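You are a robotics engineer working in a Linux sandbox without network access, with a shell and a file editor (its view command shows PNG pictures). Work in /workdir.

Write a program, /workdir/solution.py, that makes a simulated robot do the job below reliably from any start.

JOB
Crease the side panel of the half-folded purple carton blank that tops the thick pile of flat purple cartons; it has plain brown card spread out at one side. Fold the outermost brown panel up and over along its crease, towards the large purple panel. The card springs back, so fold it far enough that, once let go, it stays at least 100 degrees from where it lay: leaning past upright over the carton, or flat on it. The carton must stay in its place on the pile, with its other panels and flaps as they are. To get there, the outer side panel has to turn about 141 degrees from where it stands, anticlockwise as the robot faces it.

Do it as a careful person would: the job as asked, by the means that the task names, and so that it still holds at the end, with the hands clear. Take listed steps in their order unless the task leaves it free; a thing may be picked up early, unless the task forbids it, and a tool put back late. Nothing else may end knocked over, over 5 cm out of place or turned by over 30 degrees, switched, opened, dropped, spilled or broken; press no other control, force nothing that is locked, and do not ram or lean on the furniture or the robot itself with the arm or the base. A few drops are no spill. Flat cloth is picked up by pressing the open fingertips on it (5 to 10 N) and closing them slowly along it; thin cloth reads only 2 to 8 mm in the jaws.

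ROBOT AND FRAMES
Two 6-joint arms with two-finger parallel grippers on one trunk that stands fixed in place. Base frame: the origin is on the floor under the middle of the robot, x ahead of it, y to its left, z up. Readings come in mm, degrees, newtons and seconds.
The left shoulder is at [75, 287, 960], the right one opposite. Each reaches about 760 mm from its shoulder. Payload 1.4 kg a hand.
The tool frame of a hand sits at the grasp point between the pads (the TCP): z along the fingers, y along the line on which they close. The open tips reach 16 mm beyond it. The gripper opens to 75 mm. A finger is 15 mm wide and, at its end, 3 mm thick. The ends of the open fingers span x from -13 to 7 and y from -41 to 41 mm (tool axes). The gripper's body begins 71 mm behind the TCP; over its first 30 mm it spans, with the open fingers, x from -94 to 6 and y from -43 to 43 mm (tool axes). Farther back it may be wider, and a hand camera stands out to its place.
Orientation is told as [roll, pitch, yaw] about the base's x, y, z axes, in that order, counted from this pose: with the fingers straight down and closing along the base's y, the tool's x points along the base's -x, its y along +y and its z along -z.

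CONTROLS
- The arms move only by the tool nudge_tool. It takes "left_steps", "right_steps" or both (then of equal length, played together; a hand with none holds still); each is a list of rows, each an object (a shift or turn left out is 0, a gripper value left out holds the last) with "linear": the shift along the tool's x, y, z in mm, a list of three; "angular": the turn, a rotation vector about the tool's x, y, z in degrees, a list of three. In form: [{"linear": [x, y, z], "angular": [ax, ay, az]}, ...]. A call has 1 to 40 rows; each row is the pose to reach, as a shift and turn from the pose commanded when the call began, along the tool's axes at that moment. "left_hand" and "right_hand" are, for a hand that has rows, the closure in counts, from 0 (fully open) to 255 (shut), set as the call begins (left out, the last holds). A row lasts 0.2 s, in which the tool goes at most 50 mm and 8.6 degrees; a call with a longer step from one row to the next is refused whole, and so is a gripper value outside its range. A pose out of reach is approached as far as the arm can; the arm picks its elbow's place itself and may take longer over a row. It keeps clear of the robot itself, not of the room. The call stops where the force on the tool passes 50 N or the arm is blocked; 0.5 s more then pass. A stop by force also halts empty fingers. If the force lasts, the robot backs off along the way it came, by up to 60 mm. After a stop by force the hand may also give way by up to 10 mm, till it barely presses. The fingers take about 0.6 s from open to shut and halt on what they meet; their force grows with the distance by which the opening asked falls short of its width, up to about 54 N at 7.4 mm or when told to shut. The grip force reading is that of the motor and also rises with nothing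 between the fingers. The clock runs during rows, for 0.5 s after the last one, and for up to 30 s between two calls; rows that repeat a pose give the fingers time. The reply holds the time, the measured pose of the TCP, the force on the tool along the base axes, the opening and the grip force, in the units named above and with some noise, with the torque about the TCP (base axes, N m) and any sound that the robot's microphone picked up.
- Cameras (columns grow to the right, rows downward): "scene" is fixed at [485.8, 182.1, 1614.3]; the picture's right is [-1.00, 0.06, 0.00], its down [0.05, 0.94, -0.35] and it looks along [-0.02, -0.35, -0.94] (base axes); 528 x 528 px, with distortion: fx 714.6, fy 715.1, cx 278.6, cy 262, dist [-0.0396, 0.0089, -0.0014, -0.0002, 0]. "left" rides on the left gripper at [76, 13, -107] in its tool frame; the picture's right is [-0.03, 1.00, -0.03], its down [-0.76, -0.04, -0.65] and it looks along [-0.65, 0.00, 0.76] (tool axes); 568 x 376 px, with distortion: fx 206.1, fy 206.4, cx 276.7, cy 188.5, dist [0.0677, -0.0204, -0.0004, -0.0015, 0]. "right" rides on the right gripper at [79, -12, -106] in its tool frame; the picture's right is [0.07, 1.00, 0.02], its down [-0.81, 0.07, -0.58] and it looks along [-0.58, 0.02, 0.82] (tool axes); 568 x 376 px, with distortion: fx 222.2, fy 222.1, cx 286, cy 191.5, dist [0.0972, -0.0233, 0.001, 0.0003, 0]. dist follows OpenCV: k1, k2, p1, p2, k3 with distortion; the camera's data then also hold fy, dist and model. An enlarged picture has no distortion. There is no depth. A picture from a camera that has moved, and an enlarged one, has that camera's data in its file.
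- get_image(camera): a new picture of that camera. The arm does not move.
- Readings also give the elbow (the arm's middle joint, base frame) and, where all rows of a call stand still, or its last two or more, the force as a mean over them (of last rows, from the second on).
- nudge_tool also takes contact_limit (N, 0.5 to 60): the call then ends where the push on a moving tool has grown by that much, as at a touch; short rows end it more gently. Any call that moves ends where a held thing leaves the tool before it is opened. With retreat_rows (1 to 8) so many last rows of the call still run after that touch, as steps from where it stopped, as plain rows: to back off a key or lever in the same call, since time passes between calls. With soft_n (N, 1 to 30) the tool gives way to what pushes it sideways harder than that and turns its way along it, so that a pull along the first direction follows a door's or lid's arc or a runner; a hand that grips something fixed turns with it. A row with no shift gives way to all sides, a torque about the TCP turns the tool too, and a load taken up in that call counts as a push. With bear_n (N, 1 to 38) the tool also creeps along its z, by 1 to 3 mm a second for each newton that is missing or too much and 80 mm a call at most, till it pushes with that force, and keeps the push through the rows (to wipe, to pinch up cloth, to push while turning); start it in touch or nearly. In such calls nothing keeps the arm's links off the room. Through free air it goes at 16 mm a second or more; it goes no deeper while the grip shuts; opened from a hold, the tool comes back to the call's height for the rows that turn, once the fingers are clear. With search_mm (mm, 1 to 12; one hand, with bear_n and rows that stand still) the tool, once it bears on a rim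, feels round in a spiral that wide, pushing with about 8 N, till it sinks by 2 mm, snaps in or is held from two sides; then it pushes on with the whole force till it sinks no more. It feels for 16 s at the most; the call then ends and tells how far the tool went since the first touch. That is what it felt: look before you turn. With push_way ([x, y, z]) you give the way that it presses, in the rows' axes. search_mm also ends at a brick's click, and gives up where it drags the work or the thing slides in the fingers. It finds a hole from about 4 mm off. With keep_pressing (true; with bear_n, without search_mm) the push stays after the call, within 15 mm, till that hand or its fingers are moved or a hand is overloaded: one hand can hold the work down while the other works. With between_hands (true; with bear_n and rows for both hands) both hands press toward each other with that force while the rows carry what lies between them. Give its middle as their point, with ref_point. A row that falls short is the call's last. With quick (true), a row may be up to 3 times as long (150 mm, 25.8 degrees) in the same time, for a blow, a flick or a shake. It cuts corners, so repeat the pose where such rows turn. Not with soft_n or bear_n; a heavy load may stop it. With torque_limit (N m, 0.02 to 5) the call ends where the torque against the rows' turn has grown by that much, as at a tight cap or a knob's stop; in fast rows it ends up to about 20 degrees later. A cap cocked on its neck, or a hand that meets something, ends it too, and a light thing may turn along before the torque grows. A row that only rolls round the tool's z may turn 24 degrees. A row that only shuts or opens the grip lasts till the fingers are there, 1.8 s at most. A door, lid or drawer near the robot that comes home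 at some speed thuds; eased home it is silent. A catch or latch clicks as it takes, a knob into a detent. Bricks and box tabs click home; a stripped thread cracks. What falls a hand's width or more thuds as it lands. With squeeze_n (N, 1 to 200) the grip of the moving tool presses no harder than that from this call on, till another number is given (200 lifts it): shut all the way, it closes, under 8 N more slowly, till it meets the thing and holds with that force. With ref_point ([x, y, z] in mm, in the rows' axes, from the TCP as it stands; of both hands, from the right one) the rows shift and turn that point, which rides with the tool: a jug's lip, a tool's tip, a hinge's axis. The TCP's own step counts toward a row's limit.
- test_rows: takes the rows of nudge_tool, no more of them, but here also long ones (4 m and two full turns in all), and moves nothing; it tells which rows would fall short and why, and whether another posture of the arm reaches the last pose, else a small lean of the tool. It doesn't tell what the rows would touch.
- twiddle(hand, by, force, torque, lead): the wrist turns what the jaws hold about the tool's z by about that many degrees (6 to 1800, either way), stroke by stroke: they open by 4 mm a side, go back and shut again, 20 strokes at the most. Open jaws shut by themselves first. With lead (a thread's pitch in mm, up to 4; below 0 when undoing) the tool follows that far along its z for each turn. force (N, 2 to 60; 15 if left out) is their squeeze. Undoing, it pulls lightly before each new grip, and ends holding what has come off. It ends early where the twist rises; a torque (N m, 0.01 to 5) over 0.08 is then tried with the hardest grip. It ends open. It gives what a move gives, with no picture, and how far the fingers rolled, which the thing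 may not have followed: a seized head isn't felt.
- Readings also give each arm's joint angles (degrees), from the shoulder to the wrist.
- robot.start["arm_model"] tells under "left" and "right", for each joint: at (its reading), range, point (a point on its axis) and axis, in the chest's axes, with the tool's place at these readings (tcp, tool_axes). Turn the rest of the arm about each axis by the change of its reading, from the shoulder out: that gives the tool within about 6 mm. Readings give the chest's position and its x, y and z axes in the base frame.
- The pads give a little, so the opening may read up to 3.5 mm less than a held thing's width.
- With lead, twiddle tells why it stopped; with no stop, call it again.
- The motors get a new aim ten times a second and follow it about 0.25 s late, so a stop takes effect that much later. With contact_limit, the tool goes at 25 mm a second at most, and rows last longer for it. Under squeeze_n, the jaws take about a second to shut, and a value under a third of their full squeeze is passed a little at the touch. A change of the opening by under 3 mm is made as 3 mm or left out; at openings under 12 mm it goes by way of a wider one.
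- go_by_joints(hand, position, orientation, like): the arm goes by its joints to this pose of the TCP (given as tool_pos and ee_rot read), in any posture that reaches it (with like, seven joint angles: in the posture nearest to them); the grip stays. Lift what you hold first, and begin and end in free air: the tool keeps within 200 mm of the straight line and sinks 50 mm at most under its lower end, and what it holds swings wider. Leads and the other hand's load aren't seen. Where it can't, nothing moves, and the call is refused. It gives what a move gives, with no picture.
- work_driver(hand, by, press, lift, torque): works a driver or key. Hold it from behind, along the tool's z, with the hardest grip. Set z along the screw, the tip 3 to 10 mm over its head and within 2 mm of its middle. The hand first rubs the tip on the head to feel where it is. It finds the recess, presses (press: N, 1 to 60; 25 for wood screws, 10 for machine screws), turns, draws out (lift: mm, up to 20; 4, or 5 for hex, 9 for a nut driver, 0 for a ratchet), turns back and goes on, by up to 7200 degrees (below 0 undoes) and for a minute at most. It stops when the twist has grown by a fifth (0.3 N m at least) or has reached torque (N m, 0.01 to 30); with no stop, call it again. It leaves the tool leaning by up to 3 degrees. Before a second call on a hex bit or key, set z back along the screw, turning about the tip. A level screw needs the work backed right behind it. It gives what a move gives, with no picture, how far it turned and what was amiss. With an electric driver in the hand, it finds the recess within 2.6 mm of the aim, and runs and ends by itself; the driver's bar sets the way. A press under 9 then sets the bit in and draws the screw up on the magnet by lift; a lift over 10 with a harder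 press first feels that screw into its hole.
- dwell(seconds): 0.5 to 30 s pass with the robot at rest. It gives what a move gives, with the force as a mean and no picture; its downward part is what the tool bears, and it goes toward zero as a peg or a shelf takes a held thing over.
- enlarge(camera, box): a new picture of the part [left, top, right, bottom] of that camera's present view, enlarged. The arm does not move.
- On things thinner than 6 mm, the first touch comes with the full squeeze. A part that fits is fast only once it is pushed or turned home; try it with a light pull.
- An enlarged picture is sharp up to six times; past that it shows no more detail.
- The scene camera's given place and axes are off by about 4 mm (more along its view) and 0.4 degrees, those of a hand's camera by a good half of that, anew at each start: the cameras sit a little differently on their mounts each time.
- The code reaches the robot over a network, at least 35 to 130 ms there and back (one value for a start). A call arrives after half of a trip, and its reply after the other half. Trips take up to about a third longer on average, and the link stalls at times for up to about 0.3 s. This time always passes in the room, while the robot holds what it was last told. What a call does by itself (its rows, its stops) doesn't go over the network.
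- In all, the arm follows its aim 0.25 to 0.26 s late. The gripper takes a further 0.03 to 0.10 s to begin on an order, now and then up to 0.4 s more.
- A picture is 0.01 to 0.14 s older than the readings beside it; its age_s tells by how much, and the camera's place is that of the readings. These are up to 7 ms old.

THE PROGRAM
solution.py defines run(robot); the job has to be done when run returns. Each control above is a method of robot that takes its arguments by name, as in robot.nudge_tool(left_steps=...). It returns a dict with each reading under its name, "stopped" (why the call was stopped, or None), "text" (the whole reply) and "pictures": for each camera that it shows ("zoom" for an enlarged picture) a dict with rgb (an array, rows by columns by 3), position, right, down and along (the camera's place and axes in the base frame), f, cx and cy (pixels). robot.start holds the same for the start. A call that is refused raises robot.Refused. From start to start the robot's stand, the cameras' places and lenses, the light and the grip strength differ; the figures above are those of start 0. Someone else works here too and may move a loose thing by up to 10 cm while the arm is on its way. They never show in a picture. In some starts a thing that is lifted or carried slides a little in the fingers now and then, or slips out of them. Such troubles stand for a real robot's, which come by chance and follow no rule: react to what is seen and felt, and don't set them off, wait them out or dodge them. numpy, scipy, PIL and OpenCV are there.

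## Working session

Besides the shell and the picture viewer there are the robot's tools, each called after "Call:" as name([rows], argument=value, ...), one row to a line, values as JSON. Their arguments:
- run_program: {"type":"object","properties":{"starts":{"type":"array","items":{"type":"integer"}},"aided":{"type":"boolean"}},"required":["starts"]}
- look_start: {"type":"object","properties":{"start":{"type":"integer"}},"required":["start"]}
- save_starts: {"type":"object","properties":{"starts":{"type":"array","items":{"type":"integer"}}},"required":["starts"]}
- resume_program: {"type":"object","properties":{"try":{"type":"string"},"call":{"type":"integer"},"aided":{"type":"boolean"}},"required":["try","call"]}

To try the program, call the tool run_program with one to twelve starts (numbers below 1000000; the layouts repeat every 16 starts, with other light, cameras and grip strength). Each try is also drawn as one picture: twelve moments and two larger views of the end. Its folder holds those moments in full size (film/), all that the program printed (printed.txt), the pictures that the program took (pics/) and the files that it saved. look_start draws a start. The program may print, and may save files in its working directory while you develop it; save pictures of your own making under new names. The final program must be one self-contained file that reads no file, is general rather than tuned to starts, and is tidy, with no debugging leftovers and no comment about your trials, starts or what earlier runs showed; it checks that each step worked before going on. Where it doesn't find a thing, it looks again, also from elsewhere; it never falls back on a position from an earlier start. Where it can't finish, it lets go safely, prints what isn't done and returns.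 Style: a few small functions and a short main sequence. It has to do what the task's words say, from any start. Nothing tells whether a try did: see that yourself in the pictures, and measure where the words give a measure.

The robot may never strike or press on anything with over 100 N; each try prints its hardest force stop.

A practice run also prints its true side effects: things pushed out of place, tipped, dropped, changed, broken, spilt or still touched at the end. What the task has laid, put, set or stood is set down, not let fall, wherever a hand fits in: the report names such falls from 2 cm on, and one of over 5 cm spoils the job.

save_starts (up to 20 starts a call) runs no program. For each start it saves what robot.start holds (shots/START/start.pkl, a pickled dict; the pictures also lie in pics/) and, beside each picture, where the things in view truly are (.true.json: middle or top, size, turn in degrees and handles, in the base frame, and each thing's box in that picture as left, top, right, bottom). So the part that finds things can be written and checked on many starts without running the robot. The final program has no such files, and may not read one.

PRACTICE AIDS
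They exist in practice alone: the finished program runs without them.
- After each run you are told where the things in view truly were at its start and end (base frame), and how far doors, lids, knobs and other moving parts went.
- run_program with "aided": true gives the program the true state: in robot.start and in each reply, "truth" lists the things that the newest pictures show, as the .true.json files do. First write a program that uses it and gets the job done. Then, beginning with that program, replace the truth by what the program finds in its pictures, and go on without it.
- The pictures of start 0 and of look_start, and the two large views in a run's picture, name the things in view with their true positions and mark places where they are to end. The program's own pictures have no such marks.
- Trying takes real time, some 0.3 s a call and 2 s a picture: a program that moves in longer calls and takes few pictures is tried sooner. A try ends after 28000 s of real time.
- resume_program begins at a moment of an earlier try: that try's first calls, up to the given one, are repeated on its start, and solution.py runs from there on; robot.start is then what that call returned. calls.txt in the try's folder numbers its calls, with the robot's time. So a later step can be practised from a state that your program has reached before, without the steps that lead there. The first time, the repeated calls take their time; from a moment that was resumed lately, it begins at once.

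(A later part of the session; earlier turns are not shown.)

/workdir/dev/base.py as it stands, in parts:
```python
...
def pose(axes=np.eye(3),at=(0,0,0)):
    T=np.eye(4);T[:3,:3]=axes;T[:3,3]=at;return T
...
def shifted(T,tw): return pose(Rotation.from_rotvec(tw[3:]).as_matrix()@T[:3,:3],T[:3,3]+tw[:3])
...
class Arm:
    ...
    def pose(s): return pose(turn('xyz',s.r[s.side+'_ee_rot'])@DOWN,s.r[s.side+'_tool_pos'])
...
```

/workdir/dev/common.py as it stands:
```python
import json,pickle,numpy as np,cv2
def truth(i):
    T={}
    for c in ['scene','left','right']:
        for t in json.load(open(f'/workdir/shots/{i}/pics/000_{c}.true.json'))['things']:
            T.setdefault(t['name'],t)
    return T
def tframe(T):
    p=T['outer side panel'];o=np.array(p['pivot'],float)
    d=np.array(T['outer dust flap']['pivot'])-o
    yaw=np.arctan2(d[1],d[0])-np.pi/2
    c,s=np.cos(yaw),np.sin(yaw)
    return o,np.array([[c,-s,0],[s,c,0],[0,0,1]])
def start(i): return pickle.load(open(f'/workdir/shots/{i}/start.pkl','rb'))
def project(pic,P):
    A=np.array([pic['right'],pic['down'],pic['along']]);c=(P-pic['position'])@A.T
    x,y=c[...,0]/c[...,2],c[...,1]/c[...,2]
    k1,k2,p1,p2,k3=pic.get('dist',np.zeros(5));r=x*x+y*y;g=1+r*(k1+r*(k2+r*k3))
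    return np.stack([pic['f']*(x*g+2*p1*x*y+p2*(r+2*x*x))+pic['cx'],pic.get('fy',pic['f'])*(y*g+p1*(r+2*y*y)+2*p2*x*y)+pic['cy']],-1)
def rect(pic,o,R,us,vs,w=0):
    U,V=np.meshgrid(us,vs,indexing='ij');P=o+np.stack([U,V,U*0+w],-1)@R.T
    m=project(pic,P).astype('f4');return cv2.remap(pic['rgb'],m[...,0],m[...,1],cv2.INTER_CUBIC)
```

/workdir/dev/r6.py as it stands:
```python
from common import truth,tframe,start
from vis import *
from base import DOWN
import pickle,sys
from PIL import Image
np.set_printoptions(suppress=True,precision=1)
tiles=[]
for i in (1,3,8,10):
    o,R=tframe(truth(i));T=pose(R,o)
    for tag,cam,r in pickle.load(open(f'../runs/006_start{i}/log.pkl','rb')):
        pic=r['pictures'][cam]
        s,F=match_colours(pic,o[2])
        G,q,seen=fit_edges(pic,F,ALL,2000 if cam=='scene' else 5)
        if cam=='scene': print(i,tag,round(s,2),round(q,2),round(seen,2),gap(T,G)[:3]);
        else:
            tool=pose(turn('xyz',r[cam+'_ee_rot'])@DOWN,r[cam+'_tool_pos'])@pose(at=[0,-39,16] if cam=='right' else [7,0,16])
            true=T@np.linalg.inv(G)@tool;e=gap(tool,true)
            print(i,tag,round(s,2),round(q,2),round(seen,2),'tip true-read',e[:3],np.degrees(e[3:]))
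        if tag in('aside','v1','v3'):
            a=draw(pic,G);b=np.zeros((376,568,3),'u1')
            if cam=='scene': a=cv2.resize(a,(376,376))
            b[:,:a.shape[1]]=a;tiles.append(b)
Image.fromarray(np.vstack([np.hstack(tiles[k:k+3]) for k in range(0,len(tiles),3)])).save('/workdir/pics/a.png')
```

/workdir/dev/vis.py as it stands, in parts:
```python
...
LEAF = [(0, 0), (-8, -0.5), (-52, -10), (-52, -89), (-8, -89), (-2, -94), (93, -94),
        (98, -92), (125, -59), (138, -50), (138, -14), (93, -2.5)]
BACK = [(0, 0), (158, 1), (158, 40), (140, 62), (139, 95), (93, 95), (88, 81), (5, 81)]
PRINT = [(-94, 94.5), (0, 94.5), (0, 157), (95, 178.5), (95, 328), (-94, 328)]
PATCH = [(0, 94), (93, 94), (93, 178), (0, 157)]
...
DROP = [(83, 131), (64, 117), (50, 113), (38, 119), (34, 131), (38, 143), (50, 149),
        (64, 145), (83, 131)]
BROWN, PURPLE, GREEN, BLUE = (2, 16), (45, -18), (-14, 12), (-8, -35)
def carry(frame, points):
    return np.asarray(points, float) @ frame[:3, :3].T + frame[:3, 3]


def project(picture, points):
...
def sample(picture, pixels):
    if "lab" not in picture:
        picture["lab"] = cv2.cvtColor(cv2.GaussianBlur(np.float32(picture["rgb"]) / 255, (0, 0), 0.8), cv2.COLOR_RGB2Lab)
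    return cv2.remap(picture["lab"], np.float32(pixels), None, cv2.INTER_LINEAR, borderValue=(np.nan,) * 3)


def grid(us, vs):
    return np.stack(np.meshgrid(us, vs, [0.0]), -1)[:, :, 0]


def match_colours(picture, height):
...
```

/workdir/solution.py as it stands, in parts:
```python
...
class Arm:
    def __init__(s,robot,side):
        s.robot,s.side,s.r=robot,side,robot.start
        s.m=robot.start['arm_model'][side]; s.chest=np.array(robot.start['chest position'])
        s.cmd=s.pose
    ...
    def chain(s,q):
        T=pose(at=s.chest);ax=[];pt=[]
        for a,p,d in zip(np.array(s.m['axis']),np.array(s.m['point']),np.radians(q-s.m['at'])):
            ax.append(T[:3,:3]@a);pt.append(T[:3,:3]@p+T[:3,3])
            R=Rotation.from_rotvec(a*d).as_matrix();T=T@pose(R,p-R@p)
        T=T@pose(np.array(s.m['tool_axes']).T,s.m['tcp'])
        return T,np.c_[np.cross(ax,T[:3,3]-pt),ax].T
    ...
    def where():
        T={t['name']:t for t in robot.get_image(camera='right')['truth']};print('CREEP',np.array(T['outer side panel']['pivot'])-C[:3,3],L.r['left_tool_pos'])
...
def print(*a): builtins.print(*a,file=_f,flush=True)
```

View /workdir/pics/a.png

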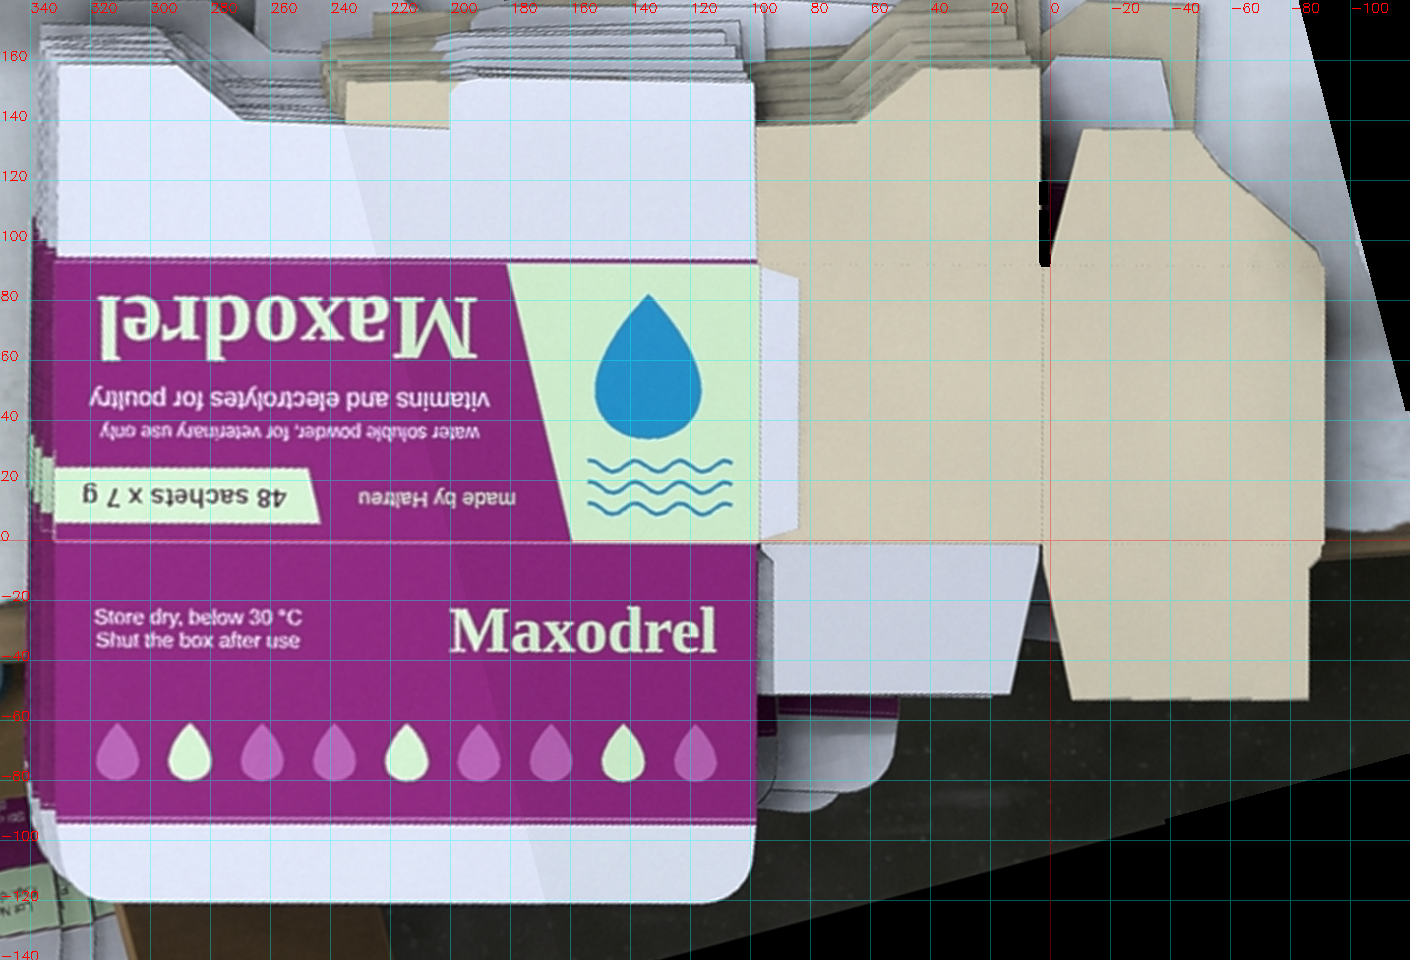

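```bash
cd /workdir/dev; python3 - <<'E'
s=open('r6.py').read()
s=s.replace("        pic=r['pictures'][cam]\n","""        pic=r['pictures'][cam]
        if cam!='scene':
            M=pickle.load(open(f'../runs/006_start{i}/mov.pkl','rb'))[1]
            r=M[{'v1':2,'v2':3,'v3':4,'v4':5,'v5':6,'lview':8}[tag]][2]
""").replace("if tag in('aside','v1','v3')","if tag in('aside','v1','v3') and i in (3,8)")
open('r6.py','w').write(s)
E
python3 r6.py
```

```text
1 aside 0.88 1.0 0.92 [ 0.1  7.6 -1.3]
1 v1 0.8 0.42 0.98 tip true-read [-67.    5.  -30.3] [-1.2 -2.3 -6.6]
1 v2 0.7 0.43 0.75 tip true-read [-101.8  -87.8  -14.4] [ 3.8  2.9 -6.4]
1 v3 0.52 0.6 0.51 tip true-read [ -35.7 -125.5  -31.1] [3.4 1.6 8.5]
1 v4 0.5 0.74 0.33 tip true-read [486.7 -68.  -66.5] [  8.1  -0.3 102.3]
1 v5 0.52 0.47 0.4 tip true-read [ -92.5 -138.7    9.4] [5.7 7.6 8.1]
1 lview 0.86 0.99 0.82 tip true-read [-3.8  4.8 -1.4] [0.5 1.  1.2]
3 aside 0.91 1.0 1.0 [-1.3 -0.3 -4.6]
3 v1 0.83 0.53 0.86 tip true-read [-22.3   0.8 -16.2] [-2.2 -1.9 -3.5]
3 v2 0.7 0.38 0.74 tip true-read [-62.7 -55.6   8.9] [ 2.4  8.7 -0.6]
3 v3 0.6 0.64 0.51 tip true-read [ -36.  -101.7  -35. ] [ 4.6 -0.9 10.4]
3 v4 0.58 0.6 0.41 tip true-read [-151.6 -119.9   13.4] [2.9 5.  5.3]
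3 v5 0.57 0.47 0.43 tip true-read [-121.1  -68.3   13.2] [ 2.8  5.1 -5.5]
3 lview 0.77 0.98 0.82 tip true-read [-4.8  0.1 10.6] [-0.2 -2.7  0.6]
8 aside 0.81 1.0 1.0 [-2.3 -0.8 -4.9]
8 v1 0.81 1.0 0.92 tip true-read [ -1.5 -10.2  -5.7] [-4.1  0.7  0.1]
8 v2 0.67 0.52 0.82 tip true-read [-87.1 -98.2   4.5] [1.  4.8 1.8]
8 v3 0.38 0.58 0.55 tip true-read [ -76.2 -114.6   -5.6] [1.6 2.6 5.4]
8 v4 0.34 0.94 0.96 tip true-read [-596.3  412.5  -40.8] [ -8.5  -6.5 -52.4]
8 v5 0.32 0.37 0.39 tip true-read [-93.2 -89.3   2.6] [ 3.2  3.4 -2.9]
8 lview 0.81 0.97 0.8 tip true-read [-2.8  7.8 -4.1] [ 2.4  2.8 -1.8]
10 aside 0.84 0.99 0.66 [-4.7 -2.2 -3.1]
10 v1 0.88 0.99 0.85 tip true-read [-3.8 -2.7 -0.6] [ 0.4 -0.5  0.9]
10 v2 0.8 0.98 0.77 tip true-read [-5.5 -0.9 -1.1] [ 0.1 -0.5  1.5]
10 v3 0.71 0.99 0.52 tip true-read [-6.7 -0.8  0.1] [-0.3 -0.8  1.4]
10 v4 0.61 0.99 0.35 tip true-read [-6.5 -2.8  0.4] [-0.5 -0.8  1.3]
10 v5 0.69 0.97 0.47 tip true-read [-6.1 -3.2 -0.7] [-0.5 -0.8  1. ]
10 lview 0.66 0.53 0.76 tip true-read [ 22.1 -23.7 -14.9] [ 0.7 -6.9 10.5]
```

View /workdir/pics/a.png

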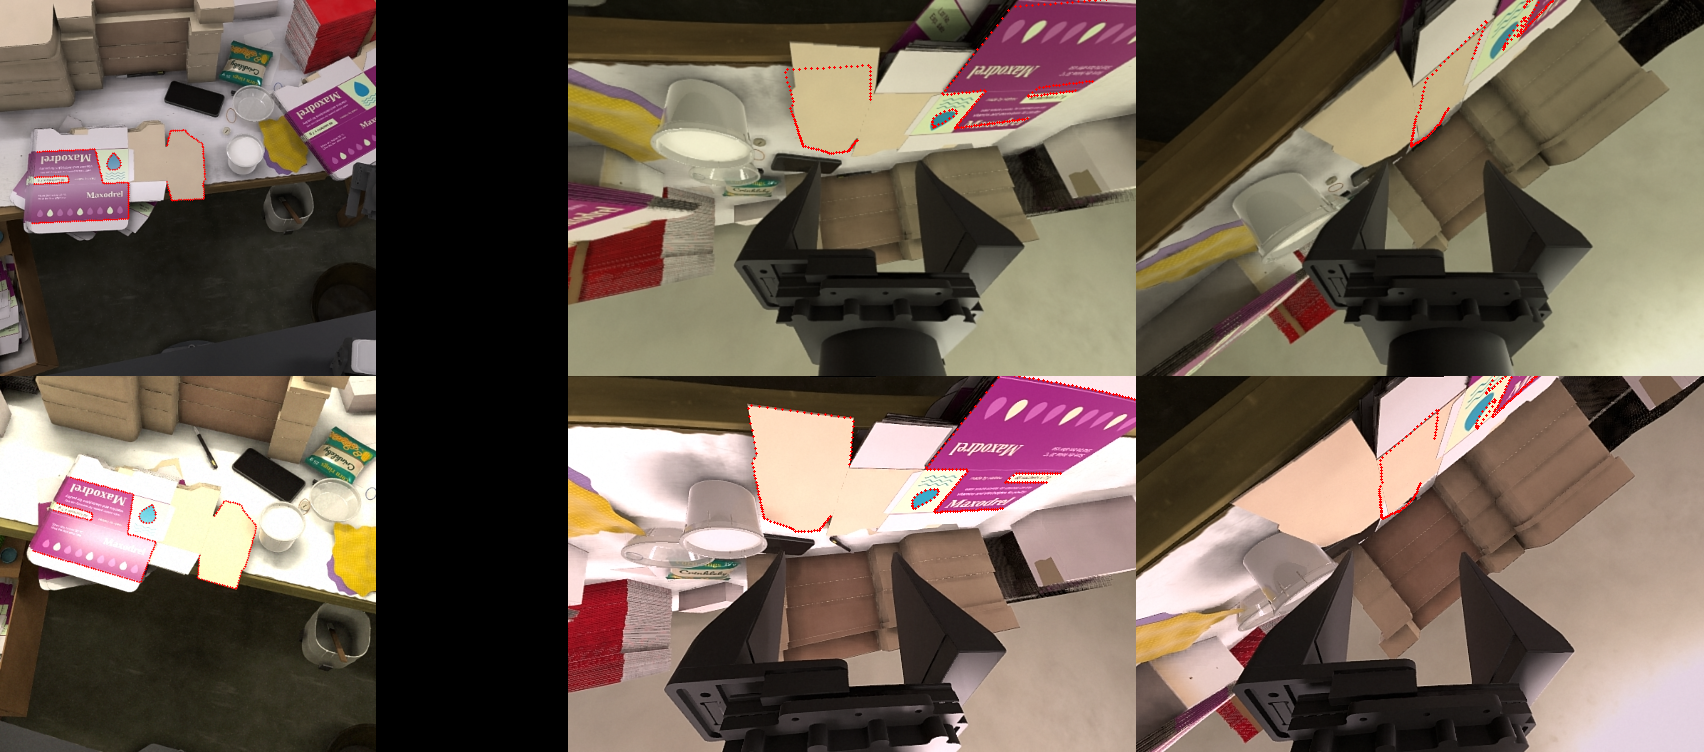

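```bash
cd /workdir/dev; cat >> vis.py <<'E'

def pattern(cell):
    corner = np.array([-112, -112])
    image = np.zeros((336, 272, 2), np.float32)
    for shape, colour in ((LEAF, BROWN), (BACK, BROWN), (PRINT, PURPLE), (PATCH, GREEN), (DROP, BLUE)):
        cv2.fillPoly(image, [np.int32(shape - corner)], colour)
    return grid(np.arange(-112, 160, cell), np.arange(-112, 224, cell)), np.tanh(image[::cell, ::cell] / 25)

def settle_colours(picture, frame, pivot):
    points, hues = pattern(8)
    points, hues = carry(frame, points.reshape(-1, 3)) - pivot, hues.reshape(-1, 2)
    random = np.random.default_rng(0)
    mean, spread = np.zeros(6), np.diag(np.square([14, 14, 14, 0.06, 0.06, 0.06]))
    for _ in range(10):
        twists = random.multivariate_normal(mean, spread, 300)
        moved = points @ Rotation.from_rotvec(-twists[:, 3:]).as_matrix() + twists[:, None, :3]
        seen = np.tanh(sample(picture, project(picture, moved + pivot))[..., 1:] / 25)
        a, b = (np.nan_to_num(c - np.nanmean(c, 1, keepdims=True)) for c in (seen, hues + 0 * seen))
        scores = (a * b).sum((1, 2)) / np.sqrt((a * a).sum((1, 2)) * (b * b).sum((1, 2)) + 1e-9)
        best = twists[np.argsort(scores)[-30:]]
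        mean, spread = best.mean(0), 1.5 * np.cov(best.T)
    return scores.max(), shifted(pose(at=pivot), mean) @ pose(at=-pivot) @ frame
E
python3 - <<'E'
s=open('r6.py').read()
s=s.replace("        s,F=match_colours(pic,o[2])\n","""        if cam=='scene': s,F=match_colours(pic,800)
        else: s,F=settle_colours(pic,G0,np.array(r[cam+'_tool_pos']))
""").replace("        if cam=='scene': print(","        if cam=='scene': G0=G;print(")
open('r6.py','w').write(s)
E
time python3 r6.py
```

```text
1 aside 0.88 1.0 0.92 [ 0.2  7.5 -1.4]
1 v1 0.9 1.0 0.98 tip true-read [-10.8  -8.1 -13.2] [-2.8  3.   2.3]
1 v2 0.93 0.99 0.8 tip true-read [  0.6  -8.1 -13. ] [-3.2  2.8  2. ]
1 v3 0.89 0.98 0.53 tip true-read [  0.9  -8.  -14.3] [-3.5  2.5  1.9]
1 v4 0.87 0.98 0.31 tip true-read [  4.2  -9.8 -15.9] [-3.9  2.6  1.3]
1 v5 0.89 1.0 0.36 tip true-read [  4.1 -10.9 -15.6] [-4.   2.4  1.3]
1 lview 0.93 0.99 0.82 tip true-read [-3.8  4.7 -1.4] [0.5 1.  1.3]
3 aside 0.91 1.0 1.0 [-1.3 -0.3 -4.7]
3 v1 0.92 1.0 0.82 tip true-read [-0.7 -8.6 -6.8] [-2.4  2.4  1.6]
3 v2 0.92 0.98 0.73 tip true-read [ -0.4  -6.4 -12.1] [-2.8  2.3  1.9]
3 v3 0.87 0.99 0.52 tip true-read [  0.3  -5.6 -13.2] [-3.2  2.   1.5]
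3 v4 0.84 0.97 0.36 tip true-read [  2.8  -6.7 -15.6] [-3.4  2.2  1. ]
3 v5 0.87 0.98 0.49 tip true-read [  2.9  -7.5 -15.9] [-3.6  2.   0.8]
3 lview 0.93 0.98 0.82 tip true-read [-4.8  0.1 10.6] [-0.2 -2.6  0.5]
8 aside 0.81 1.0 1.0 [-2.3 -0.8 -4.9]
8 v1 0.91 1.0 0.92 tip true-read [ -1.3 -10.3  -5.7] [-4.1  0.7  0.2]
8 v2 0.9 0.98 0.79 tip true-read [ -2.5  -7.  -11.3] [-4.   1.1 -0.1]
8 v3 0.85 0.98 0.5 tip true-read [ -1.3  -5.4 -12.4] [-3.9  1.1 -0.5]
8 v4 0.81 0.98 0.35 tip true-read [  0.8  -5.9 -14.7] [-3.9  1.3 -1.2]
8 v5 0.87 0.97 0.44 tip true-read [  1.1  -6.2 -14.2] [-3.9  1.1 -1.2]
8 lview 0.93 0.97 0.8 tip true-read [-2.9  7.8 -4.1] [ 2.4  2.7 -1.8]
10 aside 0.85 0.99 0.66 [-4.7 -2.2 -3. ]
10 v1 0.92 0.99 0.85 tip true-read [-3.8 -2.8 -0.5] [ 0.4 -0.5  0.9]
10 v2 0.92 0.98 0.77 tip true-read [-5.5 -0.9 -1. ] [ 0.1 -0.5  1.5]
10 v3 0.88 0.99 0.52 tip true-read [-6.6 -0.8  0. ] [-0.3 -0.8  1.4]
10 v4 0.86 0.99 0.35 tip true-read [-6.6 -2.8  0.4] [-0.5 -0.8  1.2]
10 v5 0.9 0.97 0.47 tip true-read [-6.2 -3.2 -0.7] [-0.5 -0.8  1. ]
10 lview 0.93 0.98 0.8 tip true-read [-3.4 -1.1 11.6] [-4.8 -3.5  3.6]
real	0m16.700s
user	0m15.990s
sys	0m1.392s
```

```bash
cd /workdir; cat > dev/main.py <<'E'
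"""Crease the outer side panel of the carton blank that tops the pile.

The left hand holds the blank down by its purple panel. The right hand slips one finger
under the brown panel, carries it round its crease and presses it flat. With both hands
clear, the angle at which the panel stays is measured, and the fold is repeated if need be.

Blank frame (mm): the origin is the near end of the crease; x runs along the crease, away
from the robot, y towards the purple panel and z up. The "leaf" is the outer side panel
with its two flaps; its angle is 0 when spread out and 180 when folded flat.
"""
import cv2
import numpy as np
from scipy.optimize import least_squares
from scipy.spatial.transform import Rotation

WANTED_ANGLE = 100      # degrees at which the leaf has to stay
ANGLE_MARGIN = 4        # degrees allowed for the measurement
SHIFT_LIMIT = 12        # mm by which the blank may shift and still count as in place
HOLD_FORCE = 6          # N
CREASE_FORCE = 2.5      # N
ATTEMPTS = 3

# The blank's cut and print, in its own frame.
LEAF = [(0, 0), (-8, -0.5), (-52, -10), (-52, -89), (-8, -89), (-2, -94), (93, -94),
        (98, -92), (125, -59), (138, -50), (138, -14), (93, -2.5)]
LEAF_PANEL = [(0, 0), (0, -94), (93, -94), (93, 0)]
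LEAF_PRINT = [(38, 0), (38, -94), (93, -94), (93, 0)]
BACK = [(0, 0), (158, 1), (158, 40), (140, 62), (139, 95), (93, 95), (88, 81), (5, 81)]
FRONT = [(-94, 328), (-94, 94.5), (0, 94.5), (0, 157), (95, 178.5), (95, 328)]
PATCH = [(0, 94), (93, 94), (93, 178), (0, 157)]
LABEL = [(7, 328), (7, 241), (25, 244), (25, 328)]
DROP = [(83, 131), (64, 117), (50, 113), (38, 119), (34, 131), (38, 143), (50, 149),
        (64, 145), (83, 131)]
SKETCH_AREA = np.array([(-112, -112), (160, 224)])
# Hues, as Lab's a and b.
WHITE, BROWN, PURPLE, GREEN, BLUE = (0, 0), (2, 16), (45, -18), (-14, 12), (-8, -35)

FINGERS_DOWN = np.diag([-1.0, 1, -1])
JOINT_STIFFNESS = np.array([80, 80, 80, 80, 10, 10, 10]) * 1000.0   # N mm per radian
MOVING_JOINTS = [0, 1, 3, 4, 5, 6]


class Trouble(Exception):
    """A step did not work."""


# Geometry: a pose is a 4 x 4 matrix; a twist is a shift and a rotation vector in base axes.

def turn(axes, degrees):
    return Rotation.from_euler(axes, degrees, degrees=True).as_matrix()


def pose(axes=np.eye(3), at=(0, 0, 0)):
    matrix = np.eye(4)
    matrix[:3, :3], matrix[:3, 3] = axes, at
    return matrix


def carry(frame, points):
    return np.asarray(points, float) @ frame[:3, :3].T + frame[:3, 3]


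def gap(start, end):
    """The twist that leads from one pose to another."""
    rotation = Rotation.from_matrix(end[:3, :3] @ start[:3, :3].T)
    return np.r_[end[:3, 3] - start[:3, 3], rotation.as_rotvec()]


def shifted(start, twist):
    return pose(Rotation.from_rotvec(twist[3:]).as_matrix() @ start[:3, :3],
                start[:3, 3] + twist[:3])


def subdivide(poses, step):
    """Poses after the first along this path, at most step mm and 6 degrees apart."""
    path = []
    for start, end in zip(poses, poses[1:]):
        twist = gap(start, end)
        count = 1 + int(max(np.linalg.norm(twist[:3]) / step,
                            np.degrees(np.linalg.norm(twist[3:])) / 6))
        path += [shifted(start, twist * (k + 1) / count) for k in range(count)]
    return path


def heading_of(vector):
    return np.degrees(np.arctan2(vector[1], vector[0]))


def pointing(heading, pitch):
    """Tool axes with the fingers side by side, pitched this far below level."""
    return turn("yz", (pitch - 90, heading)) @ FINGERS_DOWN


# Seeing

def project(picture, points):
    axes = np.array([picture["right"], picture["down"], picture["along"]])
    local = (points - picture["position"]) @ axes.T
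    x, y = (np.clip(local[..., i] / np.maximum(local[..., 2], 1), -2, 2) for i in (0, 1))
    k1, k2, p1, p2, k3 = picture.get("dist", np.zeros(5))
    r = np.minimum(x * x + y * y, 3.5)
    gain = 1 + r * (k1 + r * (k2 + r * k3))
    column = x * gain + 2 * p1 * x * y + p2 * (r + 2 * x * x)
    row = y * gain + 2 * p2 * x * y + p1 * (r + 2 * y * y)
    return np.stack([picture["f"] * column + picture["cx"],
                     picture.get("fy", picture["f"]) * row + picture["cy"]], -1)


def take_picture(robot, camera):
    picture = robot.get_image(camera=camera)["pictures"][camera]
    smooth = cv2.GaussianBlur(np.float32(picture["rgb"]) / 255, (0, 0), 0.8)
    return dict(picture, lab=cv2.cvtColor(smooth, cv2.COLOR_RGB2Lab), fixed=camera == "scene")


def colours_at(picture, pixels):
    """Lab colours at a 2-D array of pixels; NaN outside the picture."""
    return cv2.remap(picture["lab"], np.float32(pixels), None, cv2.INTER_LINEAR,
                     borderValue=(np.nan,) * 3)


def hues_at(picture, points):
    return np.tanh(colours_at(picture, project(picture, points))[..., 1:] / 25)


def grid(low, high, cell):
    xs, ys = (np.arange(a, b, cell) for a, b in zip(low, high))
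    return np.stack(np.meshgrid(xs, ys, [0.0]), -1)[:, :, 0]


def folded(shape, angle):
    """The corners of a flat shape, turned by this angle about the crease."""
    return np.c_[shape, np.zeros(len(shape))] @ turn("x", -angle).T


def sketch(cell, angle=0, eye=(0, 0, 1000)):
    """A grid of points in the blank's plane, and the hues that the eye should see there."""
    shapes = [(BACK, BROWN), (FRONT, PURPLE), (PATCH, GREEN), (DROP, BLUE)]
    inner_face = [(LEAF, BROWN)]
    outer_face = [(LEAF, WHITE), (LEAF_PANEL, GREEN), (LEAF_PRINT, PURPLE)]
    for shape, hue in inner_face if turn("x", -angle)[:, 2] @ eye > 0 else outer_face:
        rays = folded(shape, angle) - eye
        shapes.append(((eye + rays * eye[2] / np.maximum(-rays[:, 2:], 5))[:, :2], hue))
    points = grid(*SKETCH_AREA, cell)
    hues = np.zeros((*points.shape[:2], 2), np.float32)
    for shape, hue in shapes:
        cv2.fillPoly(hues, [np.int32(np.round((shape - SKETCH_AREA[0]) / cell))], hue)
    return points, np.tanh(hues / 25)


def likeness(seen, expected):
    """The correlation of hue maps (the last three axes), over the part that is in view."""
    axes = (-3, -2)
    shown = np.isfinite(seen + expected)
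    count = np.maximum(shown.sum(axes, keepdims=True), 1)
    a, b = (np.where(shown, hues, 0) for hues in (seen, expected))
    a, b = (shown * (hues - hues.sum(axes, keepdims=True) / count) for hues in (a, b))
    ab, aa, bb = (product.sum((*axes, -1)) for product in (a * b, a * a, b * b))
    return ab / np.sqrt(aa * bb + 1e-9)


def search_table(picture, middle, extent, angle):
    """The level frame within this extent of the middle at which the hues match best."""
    corner, hues = sketch(4, angle)
    points = grid(SKETCH_AREA[0] - extent[:2], SKETCH_AREA[1] + extent[:2], 4)
    matches = []
    for rise in np.arange(-extent[2], extent[2] + 1, 40):
        for yaw in range(-36, 37, 3):
            plane = pose(turn("z", yaw), middle + [0, 0, rise])
            seen = np.nan_to_num(hues_at(picture, carry(plane, points)))
            scores = cv2.matchTemplate(seen, hues, cv2.TM_CCOEFF_NORMED)
            _, score, _, (i, j) = cv2.minMaxLoc(np.where(scores < 0.999, scores, 0))
            matches.append((score, plane @ pose(at=points[j, i] - corner[0, 0])))
    return max(matches, key=lambda match: match[0])[1]


def match_hues(picture, frame, angle):
    """Shift and tilt the frame till the hues match: a hand's camera is some degrees off."""
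    points, hues = sketch(8, angle, carry(np.linalg.inv(frame), picture["position"]))
    pivot = picture["position"] + 130 * picture["along"]
    arms = carry(frame, points.reshape(-1, 3)) - pivot
    random = np.random.default_rng(0)
    mean, spread = np.zeros(6), np.diag(np.square([16, 16, 16, 0.06, 0.06, 0.06]))
    for _ in range(12):
        twists = random.multivariate_normal(mean, spread, 300)
        moved = arms @ Rotation.from_rotvec(-twists[:, 3:]).as_matrix() + twists[:, None, :3]
        scores = likeness(hues_at(picture, moved + pivot).reshape(-1, *hues.shape), hues)
        best = twists[np.argsort(scores)[-30:]]
        mean, spread = best.mean(0), 1.5 * np.cov(best.T)
    return shifted(pose(at=pivot), mean) @ pose(at=-pivot) @ frame


def edge_points(angle):
    """Points on the print's edges and, if its angle is given, on the leaf's; their ways."""
    lines = [folded(shape, 0) for shape in (FRONT, LABEL, DROP)]
    if angle is not None:
        lines.append(folded(LEAF, angle))
    points, ways = [], []
    for line in lines:
        for a, b in zip(line, line[1:]):
            length = np.linalg.norm(b - a)
            count = int(length / 5)
            points += [a + (b - a) * (k + 0.5) / count for k in range(count)]
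            ways += [(b - a) / length] * count
    return np.array(points), np.array(ways)


def match_edges(picture, start, angle=None):
    """Fit the frame to the picture's edges; also the share of edge points that agree."""
    points, ways = edge_points(angle)
    restraint = np.array([0.01] * 3 + [2000 if picture["fixed"] else 5] * 2 + [0.01])
    frame = start
    for reach in (12, 8, 5, 3, 3):
        pixels = project(picture, carry(frame, points))
        along = project(picture, carry(frame, points + ways)) - pixels
        across = along[:, ::-1] * [1, -1] / (np.linalg.norm(along, axis=1)[:, None] + 1e-9)
        steps = np.arange(-reach - 1, reach + 1.1, 0.5)
        colours = colours_at(picture, pixels[:, None] + across[:, None] * steps[:, None])
        contrast = np.linalg.norm((colours[:, 4:] - colours[:, :-4]) * [0.4, 1, 1], axis=2)
        shown = np.isfinite(contrast).all(1)
        contrast, steps = np.nan_to_num(contrast), steps[2:-2]
        offsets = steps[np.argmax(contrast * np.exp(-0.5 * (steps / reach) ** 2), 1)]
        sharp = shown & (contrast.max(1) > 3)
        edges = pixels + across * offsets[:, None]

        def misfit(twist):
            misses = project(picture, carry(shifted(start, twist), points)) - edges
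            return np.r_[(misses * across).sum(1)[sharp], restraint * twist]

        fit = least_squares(misfit, gap(start, frame), loss="cauchy", f_scale=reach / 4,
                            x_scale=[1, 1, 1, 0.005, 0.005, 0.005])
        frame = shifted(start, fit.x)
    return frame, (sharp & (abs(offsets) <= 1)).sum() / max(shown.sum(), 60)


def leaf_angle(picture, frame):
    """The leaf's angle that explains the picture best, and how well it does."""
    eye = carry(np.linalg.inv(frame), picture["position"])
    seen = hues_at(picture, carry(frame, grid(*SKETCH_AREA, 2)))
    scores = [likeness(seen, sketch(2, angle, eye)[1]) for angle in range(181)]
    return int(np.argmax(scores)), max(scores)


# Moving

class Arm:
    """One arm, steered by a point at its fingers' end."""

    def __init__(self, robot, side, tip):
        self.robot, self.side, self.tip = robot, side, pose(at=tip)
        self.outward = 1 if side == "left" else -1
        self.reply = robot.start
        self.model = {key: np.array(value) for key, value in robot.start["arm_model"][side].items()}
        self.chest = pose(np.transpose(robot.start["chest axes"]), robot.start["chest position"])
        self.limits = self.model["range"][MOVING_JOINTS].T + [[3], [-3]]
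        self.limits[0, 2] += 18         # keeps the elbow short of straight
        self.command = self.reading()
        self.error = np.zeros(6)        # the twist from the reading to the true pose
        self.lag = np.zeros((2, 6))     # how far each joint trails when falling and rising

    def reading(self):
        axes = turn("xyz", self.reply[f"{self.side}_ee_rot"]) @ FINGERS_DOWN
        return pose(axes, self.reply[f"{self.side}_tool_pos"]) @ self.tip

    def actual(self):
        return shifted(self.reading(), self.error)

    def chain(self, joints):
        """The tip's pose at these joint angles, and its twist per radian of each joint."""
        link, axes, points = self.chest, [], []
        for i, angle in zip(MOVING_JOINTS, joints):
            axis, point = self.model["axis"][i], self.model["point"][i]
            axes.append(link[:3, :3] @ axis)
            points.append(carry(link, point))
            swing = cv2.Rodrigues(axis * np.radians(angle - self.model["at"][i]))[0]
            link = link @ pose(swing, point - swing @ point)
        tip = link @ pose(self.model["tool_axes"].T, self.model["tcp"]) @ self.tip
        return tip, np.c_[np.cross(axes, tip[:3, 3] - points), axes].T

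    def solve(self, goal, guess):
        """Joint angles for a pose of the tip; the hand leans where that helps it reach."""
        weights = np.array([1, 1, 1, 30, 30, 30])
        return least_squares(lambda joints: weights * gap(goal, self.chain(joints)[0]),
                             np.clip(guess, *self.limits),
                             lambda joints: weights[:, None] * np.radians(self.chain(joints)[1]),
                             self.limits, xtol=1e-5, max_nfev=30).x

    def joints(self):
        angles = np.array(self.reply[f"{self.side}_joint angles"])
        return self.solve(self.reading(), angles[MOVING_JOINTS])

    def send(self, postures, step, **options):
        """Command these joint angles one after the other."""
        path = subdivide([self.command] + [self.chain(joints)[0] for joints in postures], step)
        for first in range(0, len(path), 40):
            part = path[first:first + 40]
            to_tool = self.tip @ np.linalg.inv(self.command)
            twists = [gap(np.eye(4), to_tool @ tip @ np.linalg.inv(self.tip)) for tip in part]
            options[f"{self.side}_steps"] = [
                {"linear": twist[:3].tolist(), "angular": np.degrees(twist[3:]).tolist()}
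                for twist in twists]
            self.reply = self.robot.nudge_tool(**options)
            self.command = part[-1]
            if self.reply["stopped"] or "out of reach" in self.reply["text"]:
                self.command = self.reading()
                raise Trouble(f"the {self.side} arm fell short: "
                              f"{self.reply['stopped'] or 'out of reach'}")

    def move(self, *goals, step=30, **options):
        """Take the tip through these true poses, leading each joint by its learnt lag."""
        joints, postures, each = self.joints(), [], np.arange(6)
        for goal in subdivide([self.actual(), *goals], step):
            before, joints = joints, self.solve(shifted(goal, -self.error), joints)
            rising = (joints > before).astype(int)
            postures.append(joints + self.lag[rising, each])
        self.send(postures, 35, **options)
        self.lag[rising, each] = np.clip(postures[-1] - self.joints(), -2, 2)

    def settle(self, *goals, step=10, within=4):
        """Move, then correct till the tip is at the last pose."""
        self.move(*goals, step=step)
        for _ in range(3):
            if self.distance(goals[-1]) < within:
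                return
            self.move(goals[-1], step=step)
        if self.distance(goals[-1]) > 3 * within:
            raise Trouble(f"the {self.side} hand stays {self.distance(goals[-1]):.0f} mm short")

    def distance(self, goal):
        return np.linalg.norm(gap(self.actual(), goal)[:3])

    def press(self, force):
        """Wind the soft joints up so that the tip pushes straight down; how far it sank."""
        joints, height = self.joints(), self.reading()[2, 3]
        torques = -force * self.chain(joints)[1][2]
        self.send([joints + np.degrees(torques / JOINT_STIFFNESS[MOVING_JOINTS])], 6)
        return height - self.reading()[2, 3]

    def step_aside(self):
        self.move(pose(pointing(20 * self.outward, 65), (350, 380 * self.outward, 980)))


# The job

def views(robot, arms):
    """Pictures of the table: from the scene camera, then from the hands' cameras."""
    yield take_picture(robot, "scene")
    for side in (150, 20):
        for arm in arms:
            arm.move(pose(pointing(-20 * arm.outward, 60), (430, side * arm.outward, 1000)))
            picture = take_picture(robot, arm.side)
            arm.step_aside()
            yield picture


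def survey(robot, arms, last=None, expected_angle=0):
    """With the arms aside, find the blank's frame and the leaf's angle."""
    if last is None:
        middle, extent = np.array([600, 0, 800]), np.array([280, 400, 80])
    else:
        middle, extent = last[:3, 3], np.array([140, 140, 0])
    for arm in arms:
        arm.step_aside()
    for picture in views(robot, arms):
        frame = search_table(picture, middle, extent, expected_angle)
        if not picture["fixed"]:
            frame = match_hues(picture, frame, expected_angle)
        frame, agreement = match_edges(picture, frame)
        angle, score = leaf_angle(picture, frame)
        if agreement > 0.7 and score > 0.7:
            return pose(turn("z", heading_of(frame[:3, 0])), frame[:3, 3]), angle
    raise Trouble("the carton blank is not to be seen")


def sight(robot, arm, blank, angle, viewpoint, **options):
    """Learn from the hand's own camera where its tip truly is against the blank."""
    for offset in ((0, 0, 0), (-15, 15, 30), (-30, 0, 60)):
        arm.move(pose(at=offset) @ viewpoint, **options)
        picture = take_picture(robot, arm.side)
        seen, agreement = match_edges(picture, match_hues(picture, blank, angle), angle)
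        error = gap(arm.reading(), blank @ np.linalg.inv(seen) @ arm.reading())
        if agreement > 0.75 and np.linalg.norm(error[:3]) < 60 and np.linalg.norm(error[3:]) < 0.25:
            arm.error = error
            return
    raise Trouble(f"the {arm.side} hand does not see the blank where it lay")


def hold_down(robot, arm, blank, angle):
    """Press both fingertips on the purple panel, clear of where the leaf will land."""
    spot = carry(blank, (45, 180, 0))
    axes = pointing(heading_of(spot - carry(arm.chest, arm.model["point"][0])), 50)
    sight(robot, arm, blank, angle, pose(axes, carry(blank, (-50, 140, 115))),
          **{f"{arm.side}_hand": 130})
    arm.settle(pose(axes, spot + [0, 0, 45]), pose(axes, spot + [0, 0, 14]), step=20)
    arm.press(HOLD_FORCE)
    bears = any(arm.press(HOLD_FORCE) < 3 for _ in range(2))
    if not bears or abs(arm.actual()[2, 3] - spot[2]) > 15:
        raise Trouble("the holding fingers did not come to rest on the blank")


def round_crease(blank, along, radius, angle):
    """A pose of the folding finger: its flat inner face is a ramp parallel to the crease."""
    slant = np.interp(angle, (30, 150), (28, 35))
    axes = turn("zx", (slant, -38)) @ pointing(0, 0) @ turn("z", 90)
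    return blank @ pose(axes, folded([(along, -radius)], angle)[0])


def arc(blank, first, last):
    """The finger's way between two angles. While low, it keeps to the leaf's near end."""
    return [round_crease(blank, np.interp(angle, (-20, 0, 40), (-8, 6, 20)),
                         np.interp(angle, (60, 160), (68, 50)), angle)
            for angle in np.linspace(first, last, 2 + int(abs(last - first) / 10))]


def reach_under(robot, arm, blank, angle):
    """Bring the lower finger of the open hand round the leaf's free edge and under it."""
    sight(robot, arm, blank, angle, round_crease(blank, -75, 75, 80), **{f"{arm.side}_hand": 0})
    arm.move(round_crease(blank, -70, 130, angle + 25))
    arm.settle(round_crease(blank, -30, 122, angle - 12), step=15)
    arm.settle(arc(blank, angle - 20, angle)[0])


def fold_over(robot, arm, blank, angle):
    """Carry the leaf round its crease and press it flat, as it springs back a long way."""
    lifted = min(angle + 65, 165)
    arm.settle(*arc(blank, angle - 20, lifted), within=6)
    arm.settle(*arc(blank, lifted, 170))
    arm.press(CREASE_FORCE)
    if not any(arm.press(CREASE_FORCE) < 2 for _ in range(3)):
        raise Trouble("the panel did not come to lie on the carton")
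    robot.dwell(seconds=2)
    arm.press(0)
    arm.move(*arc(blank, 165, 85), step=10)


def withdraw(arm, blank):
    here = np.linalg.inv(blank) @ arm.actual()
    arm.move(blank @ pose(here[:3, :3], (-80, here[1, 3], here[2, 3])),
             blank @ pose(here[:3, :3], (-90, here[1, 3], 140)), step=20)


def let_go(arm):
    arm.press(0)
    arm.move(pose(at=(0, 0, 20)) @ arm.actual(), pose(at=(-60, 0, 120)) @ arm.actual(), step=15)


def run(robot):
    left, right = arms = Arm(robot, "left", (7, 0, 16)), Arm(robot, "right", (5, -40, 16))
    blank, angle = survey(robot, arms)
    hold_down(robot, left, blank, angle)
    reach_under(robot, right, blank, angle)
    fold_over(robot, right, blank, angle)
    withdraw(right, blank)
    let_go(left)
    after, angle = survey(robot, arms, blank, 120)
    print("angle", angle, gap(blank, after).round(1))
E
cat > dev/debug.py <<'E'


# ---- development logging ----
import pickle as _pk, time as _time, traceback as _tb
_out = open("out.txt", "w")
_LOG = []
def _say(*a): print(*a, file=_out, flush=True)
def _wrap(owner, name, after):
    get = owner.get if isinstance(owner, dict) else lambda n: getattr(owner, n)
    f = get(name)
    def g(*a, **k):
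        t = _time.process_time(); r = f(*a, **k); _say(name, after(r, *a), f"({_time.process_time()-t:.1f}s)"); return r
    owner.__setitem__(name, g) if isinstance(owner, dict) else setattr(owner, name, g)
def _tw(t): return f"{t[:3].round(1)} {np.degrees(t[3:]).round(1)}"
def _extra(s): return [k for k in s.reply if not k.startswith(("left_", "right_", "chest")) and "joints allow" not in k and k not in ("stopped", "text", "t", "truth", "pictures")]
_wrap(Arm, "move", lambda r, s, *g: f"{s.side} t={s.reply['t']} miss {_tw(gap(g[-1], s.actual()))} q {np.round(s.reply[s.side+'_joint angles'])} F {s.reply[s.side+'_contact_force']} {_extra(s)}")
_wrap(Arm, "press", lambda r, s, f: f"{s.side} {f} sank {r:.1f} at {s.actual()[:3,3].round(1)} F {s.reply[s.side+'_contact_force']}")
_wrap(globals(), "match_edges", lambda r, *a: f"agree {r[1]:.2f} {r[0][:3,3].round(1)}")
_wrap(globals(), "leaf_angle", lambda r, *a: f"{r[0]} {r[1]:.2f}")
_wrap(globals(), "sight", lambda r, rb, arm, *a: f"{arm.side} error {_tw(arm.error)}")
_wrap(globals(), "take_picture", lambda r, rb, c: (_LOG.append((len(_LOG), c, {"pictures": {c: {k: v for k, v in r.items() if k != "lab"}}})), c)[1])
_run = run
def run(robot):
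    np.set_printoptions(suppress=True)
    try: _run(robot)
    finally: _pk.dump(_LOG, open("log.pkl", "wb"))
E
cat > dev/fake.py <<'E'
# kinematic dry run of the planned poses on saved starts
import sys,types,time
from common import truth,tframe,start
from main import *
np.set_printoptions(suppress=True,precision=0,linewidth=200)
for i in (0,1,2,3,6,9,15):
    o,R=tframe(truth(i));B=pose(R,o);rb=types.SimpleNamespace(start=start(i))
    a=Arm(rb,'right',(5,-40,16));q=a.joints();s=str(i)
    for g in [round_crease(B,-75,75,80),round_crease(B,-70,130,25),round_crease(B,-30,122,-12),arc(B,-20,0)[0],arc(B,170,180)[-1]]:
        q=a.solve(g,a.solve(g,q));e=gap(g,a.chain(q)[0]);s+=f' | {q[2:4]} {np.linalg.norm(e[:3]):.1f}mm {np.degrees(np.linalg.norm(e[3:])):.1f}d'
    print(s)
E
cd dev; python3 fake.py; cat main.py debug.py > ../solution.py
```

```text
0 | [137. -48.] 0.0mm 0.0d | [150. -62.] 0.0mm 0.0d | [140. -77.] 0.0mm 0.0d | [130. -69.] 0.0mm 0.0d | [105. -43.] 0.0mm 0.0d
1 | [ 93. -27.] 0.0mm 0.0d | [110. -40.] 0.0mm 0.0d | [ 98. -47.] 0.0mm 0.0d | [ 83. -38.] 0.0mm 0.0d | [26.  0.] 0.0mm 0.0d
2 | [ 96. -29.] 0.0mm 0.0d | [113. -44.] 0.0mm 0.0d | [101. -50.] 0.0mm 0.0d | [ 86. -41.] 0.0mm 0.0d | [37. -6.] 0.0mm 0.0d
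3 | [130. -45.] 0.0mm 0.0d | [147. -61.] 0.0mm 0.0d | [137. -75.] 0.0mm 0.0d | [125. -66.] 0.0mm 0.0d | [ 97. -39.] 0.0mm 0.0d
6 | [126. -42.] 0.0mm 0.0d | [142. -57.] 0.0mm 0.0d | [131. -70.] 0.0mm 0.0d | [120. -61.] 0.0mm 0.0d | [ 92. -35.] 0.0mm 0.0d
9 | [127. -42.] 0.0mm 0.0d | [141. -55.] 0.0mm 0.0d | [131. -68.] 0.0mm 0.0d | [120. -60.] 0.0mm 0.0d | [ 93. -35.] 0.0mm 0.0d
15 | [102. -33.] 0.0mm 0.0d | [118. -46.] 0.0mm 0.0d | [107. -54.] 0.0mm 0.0d | [ 93. -45.] 0.0mm 0.0d | [ 53. -15.] 0.0mm 0.0d
```

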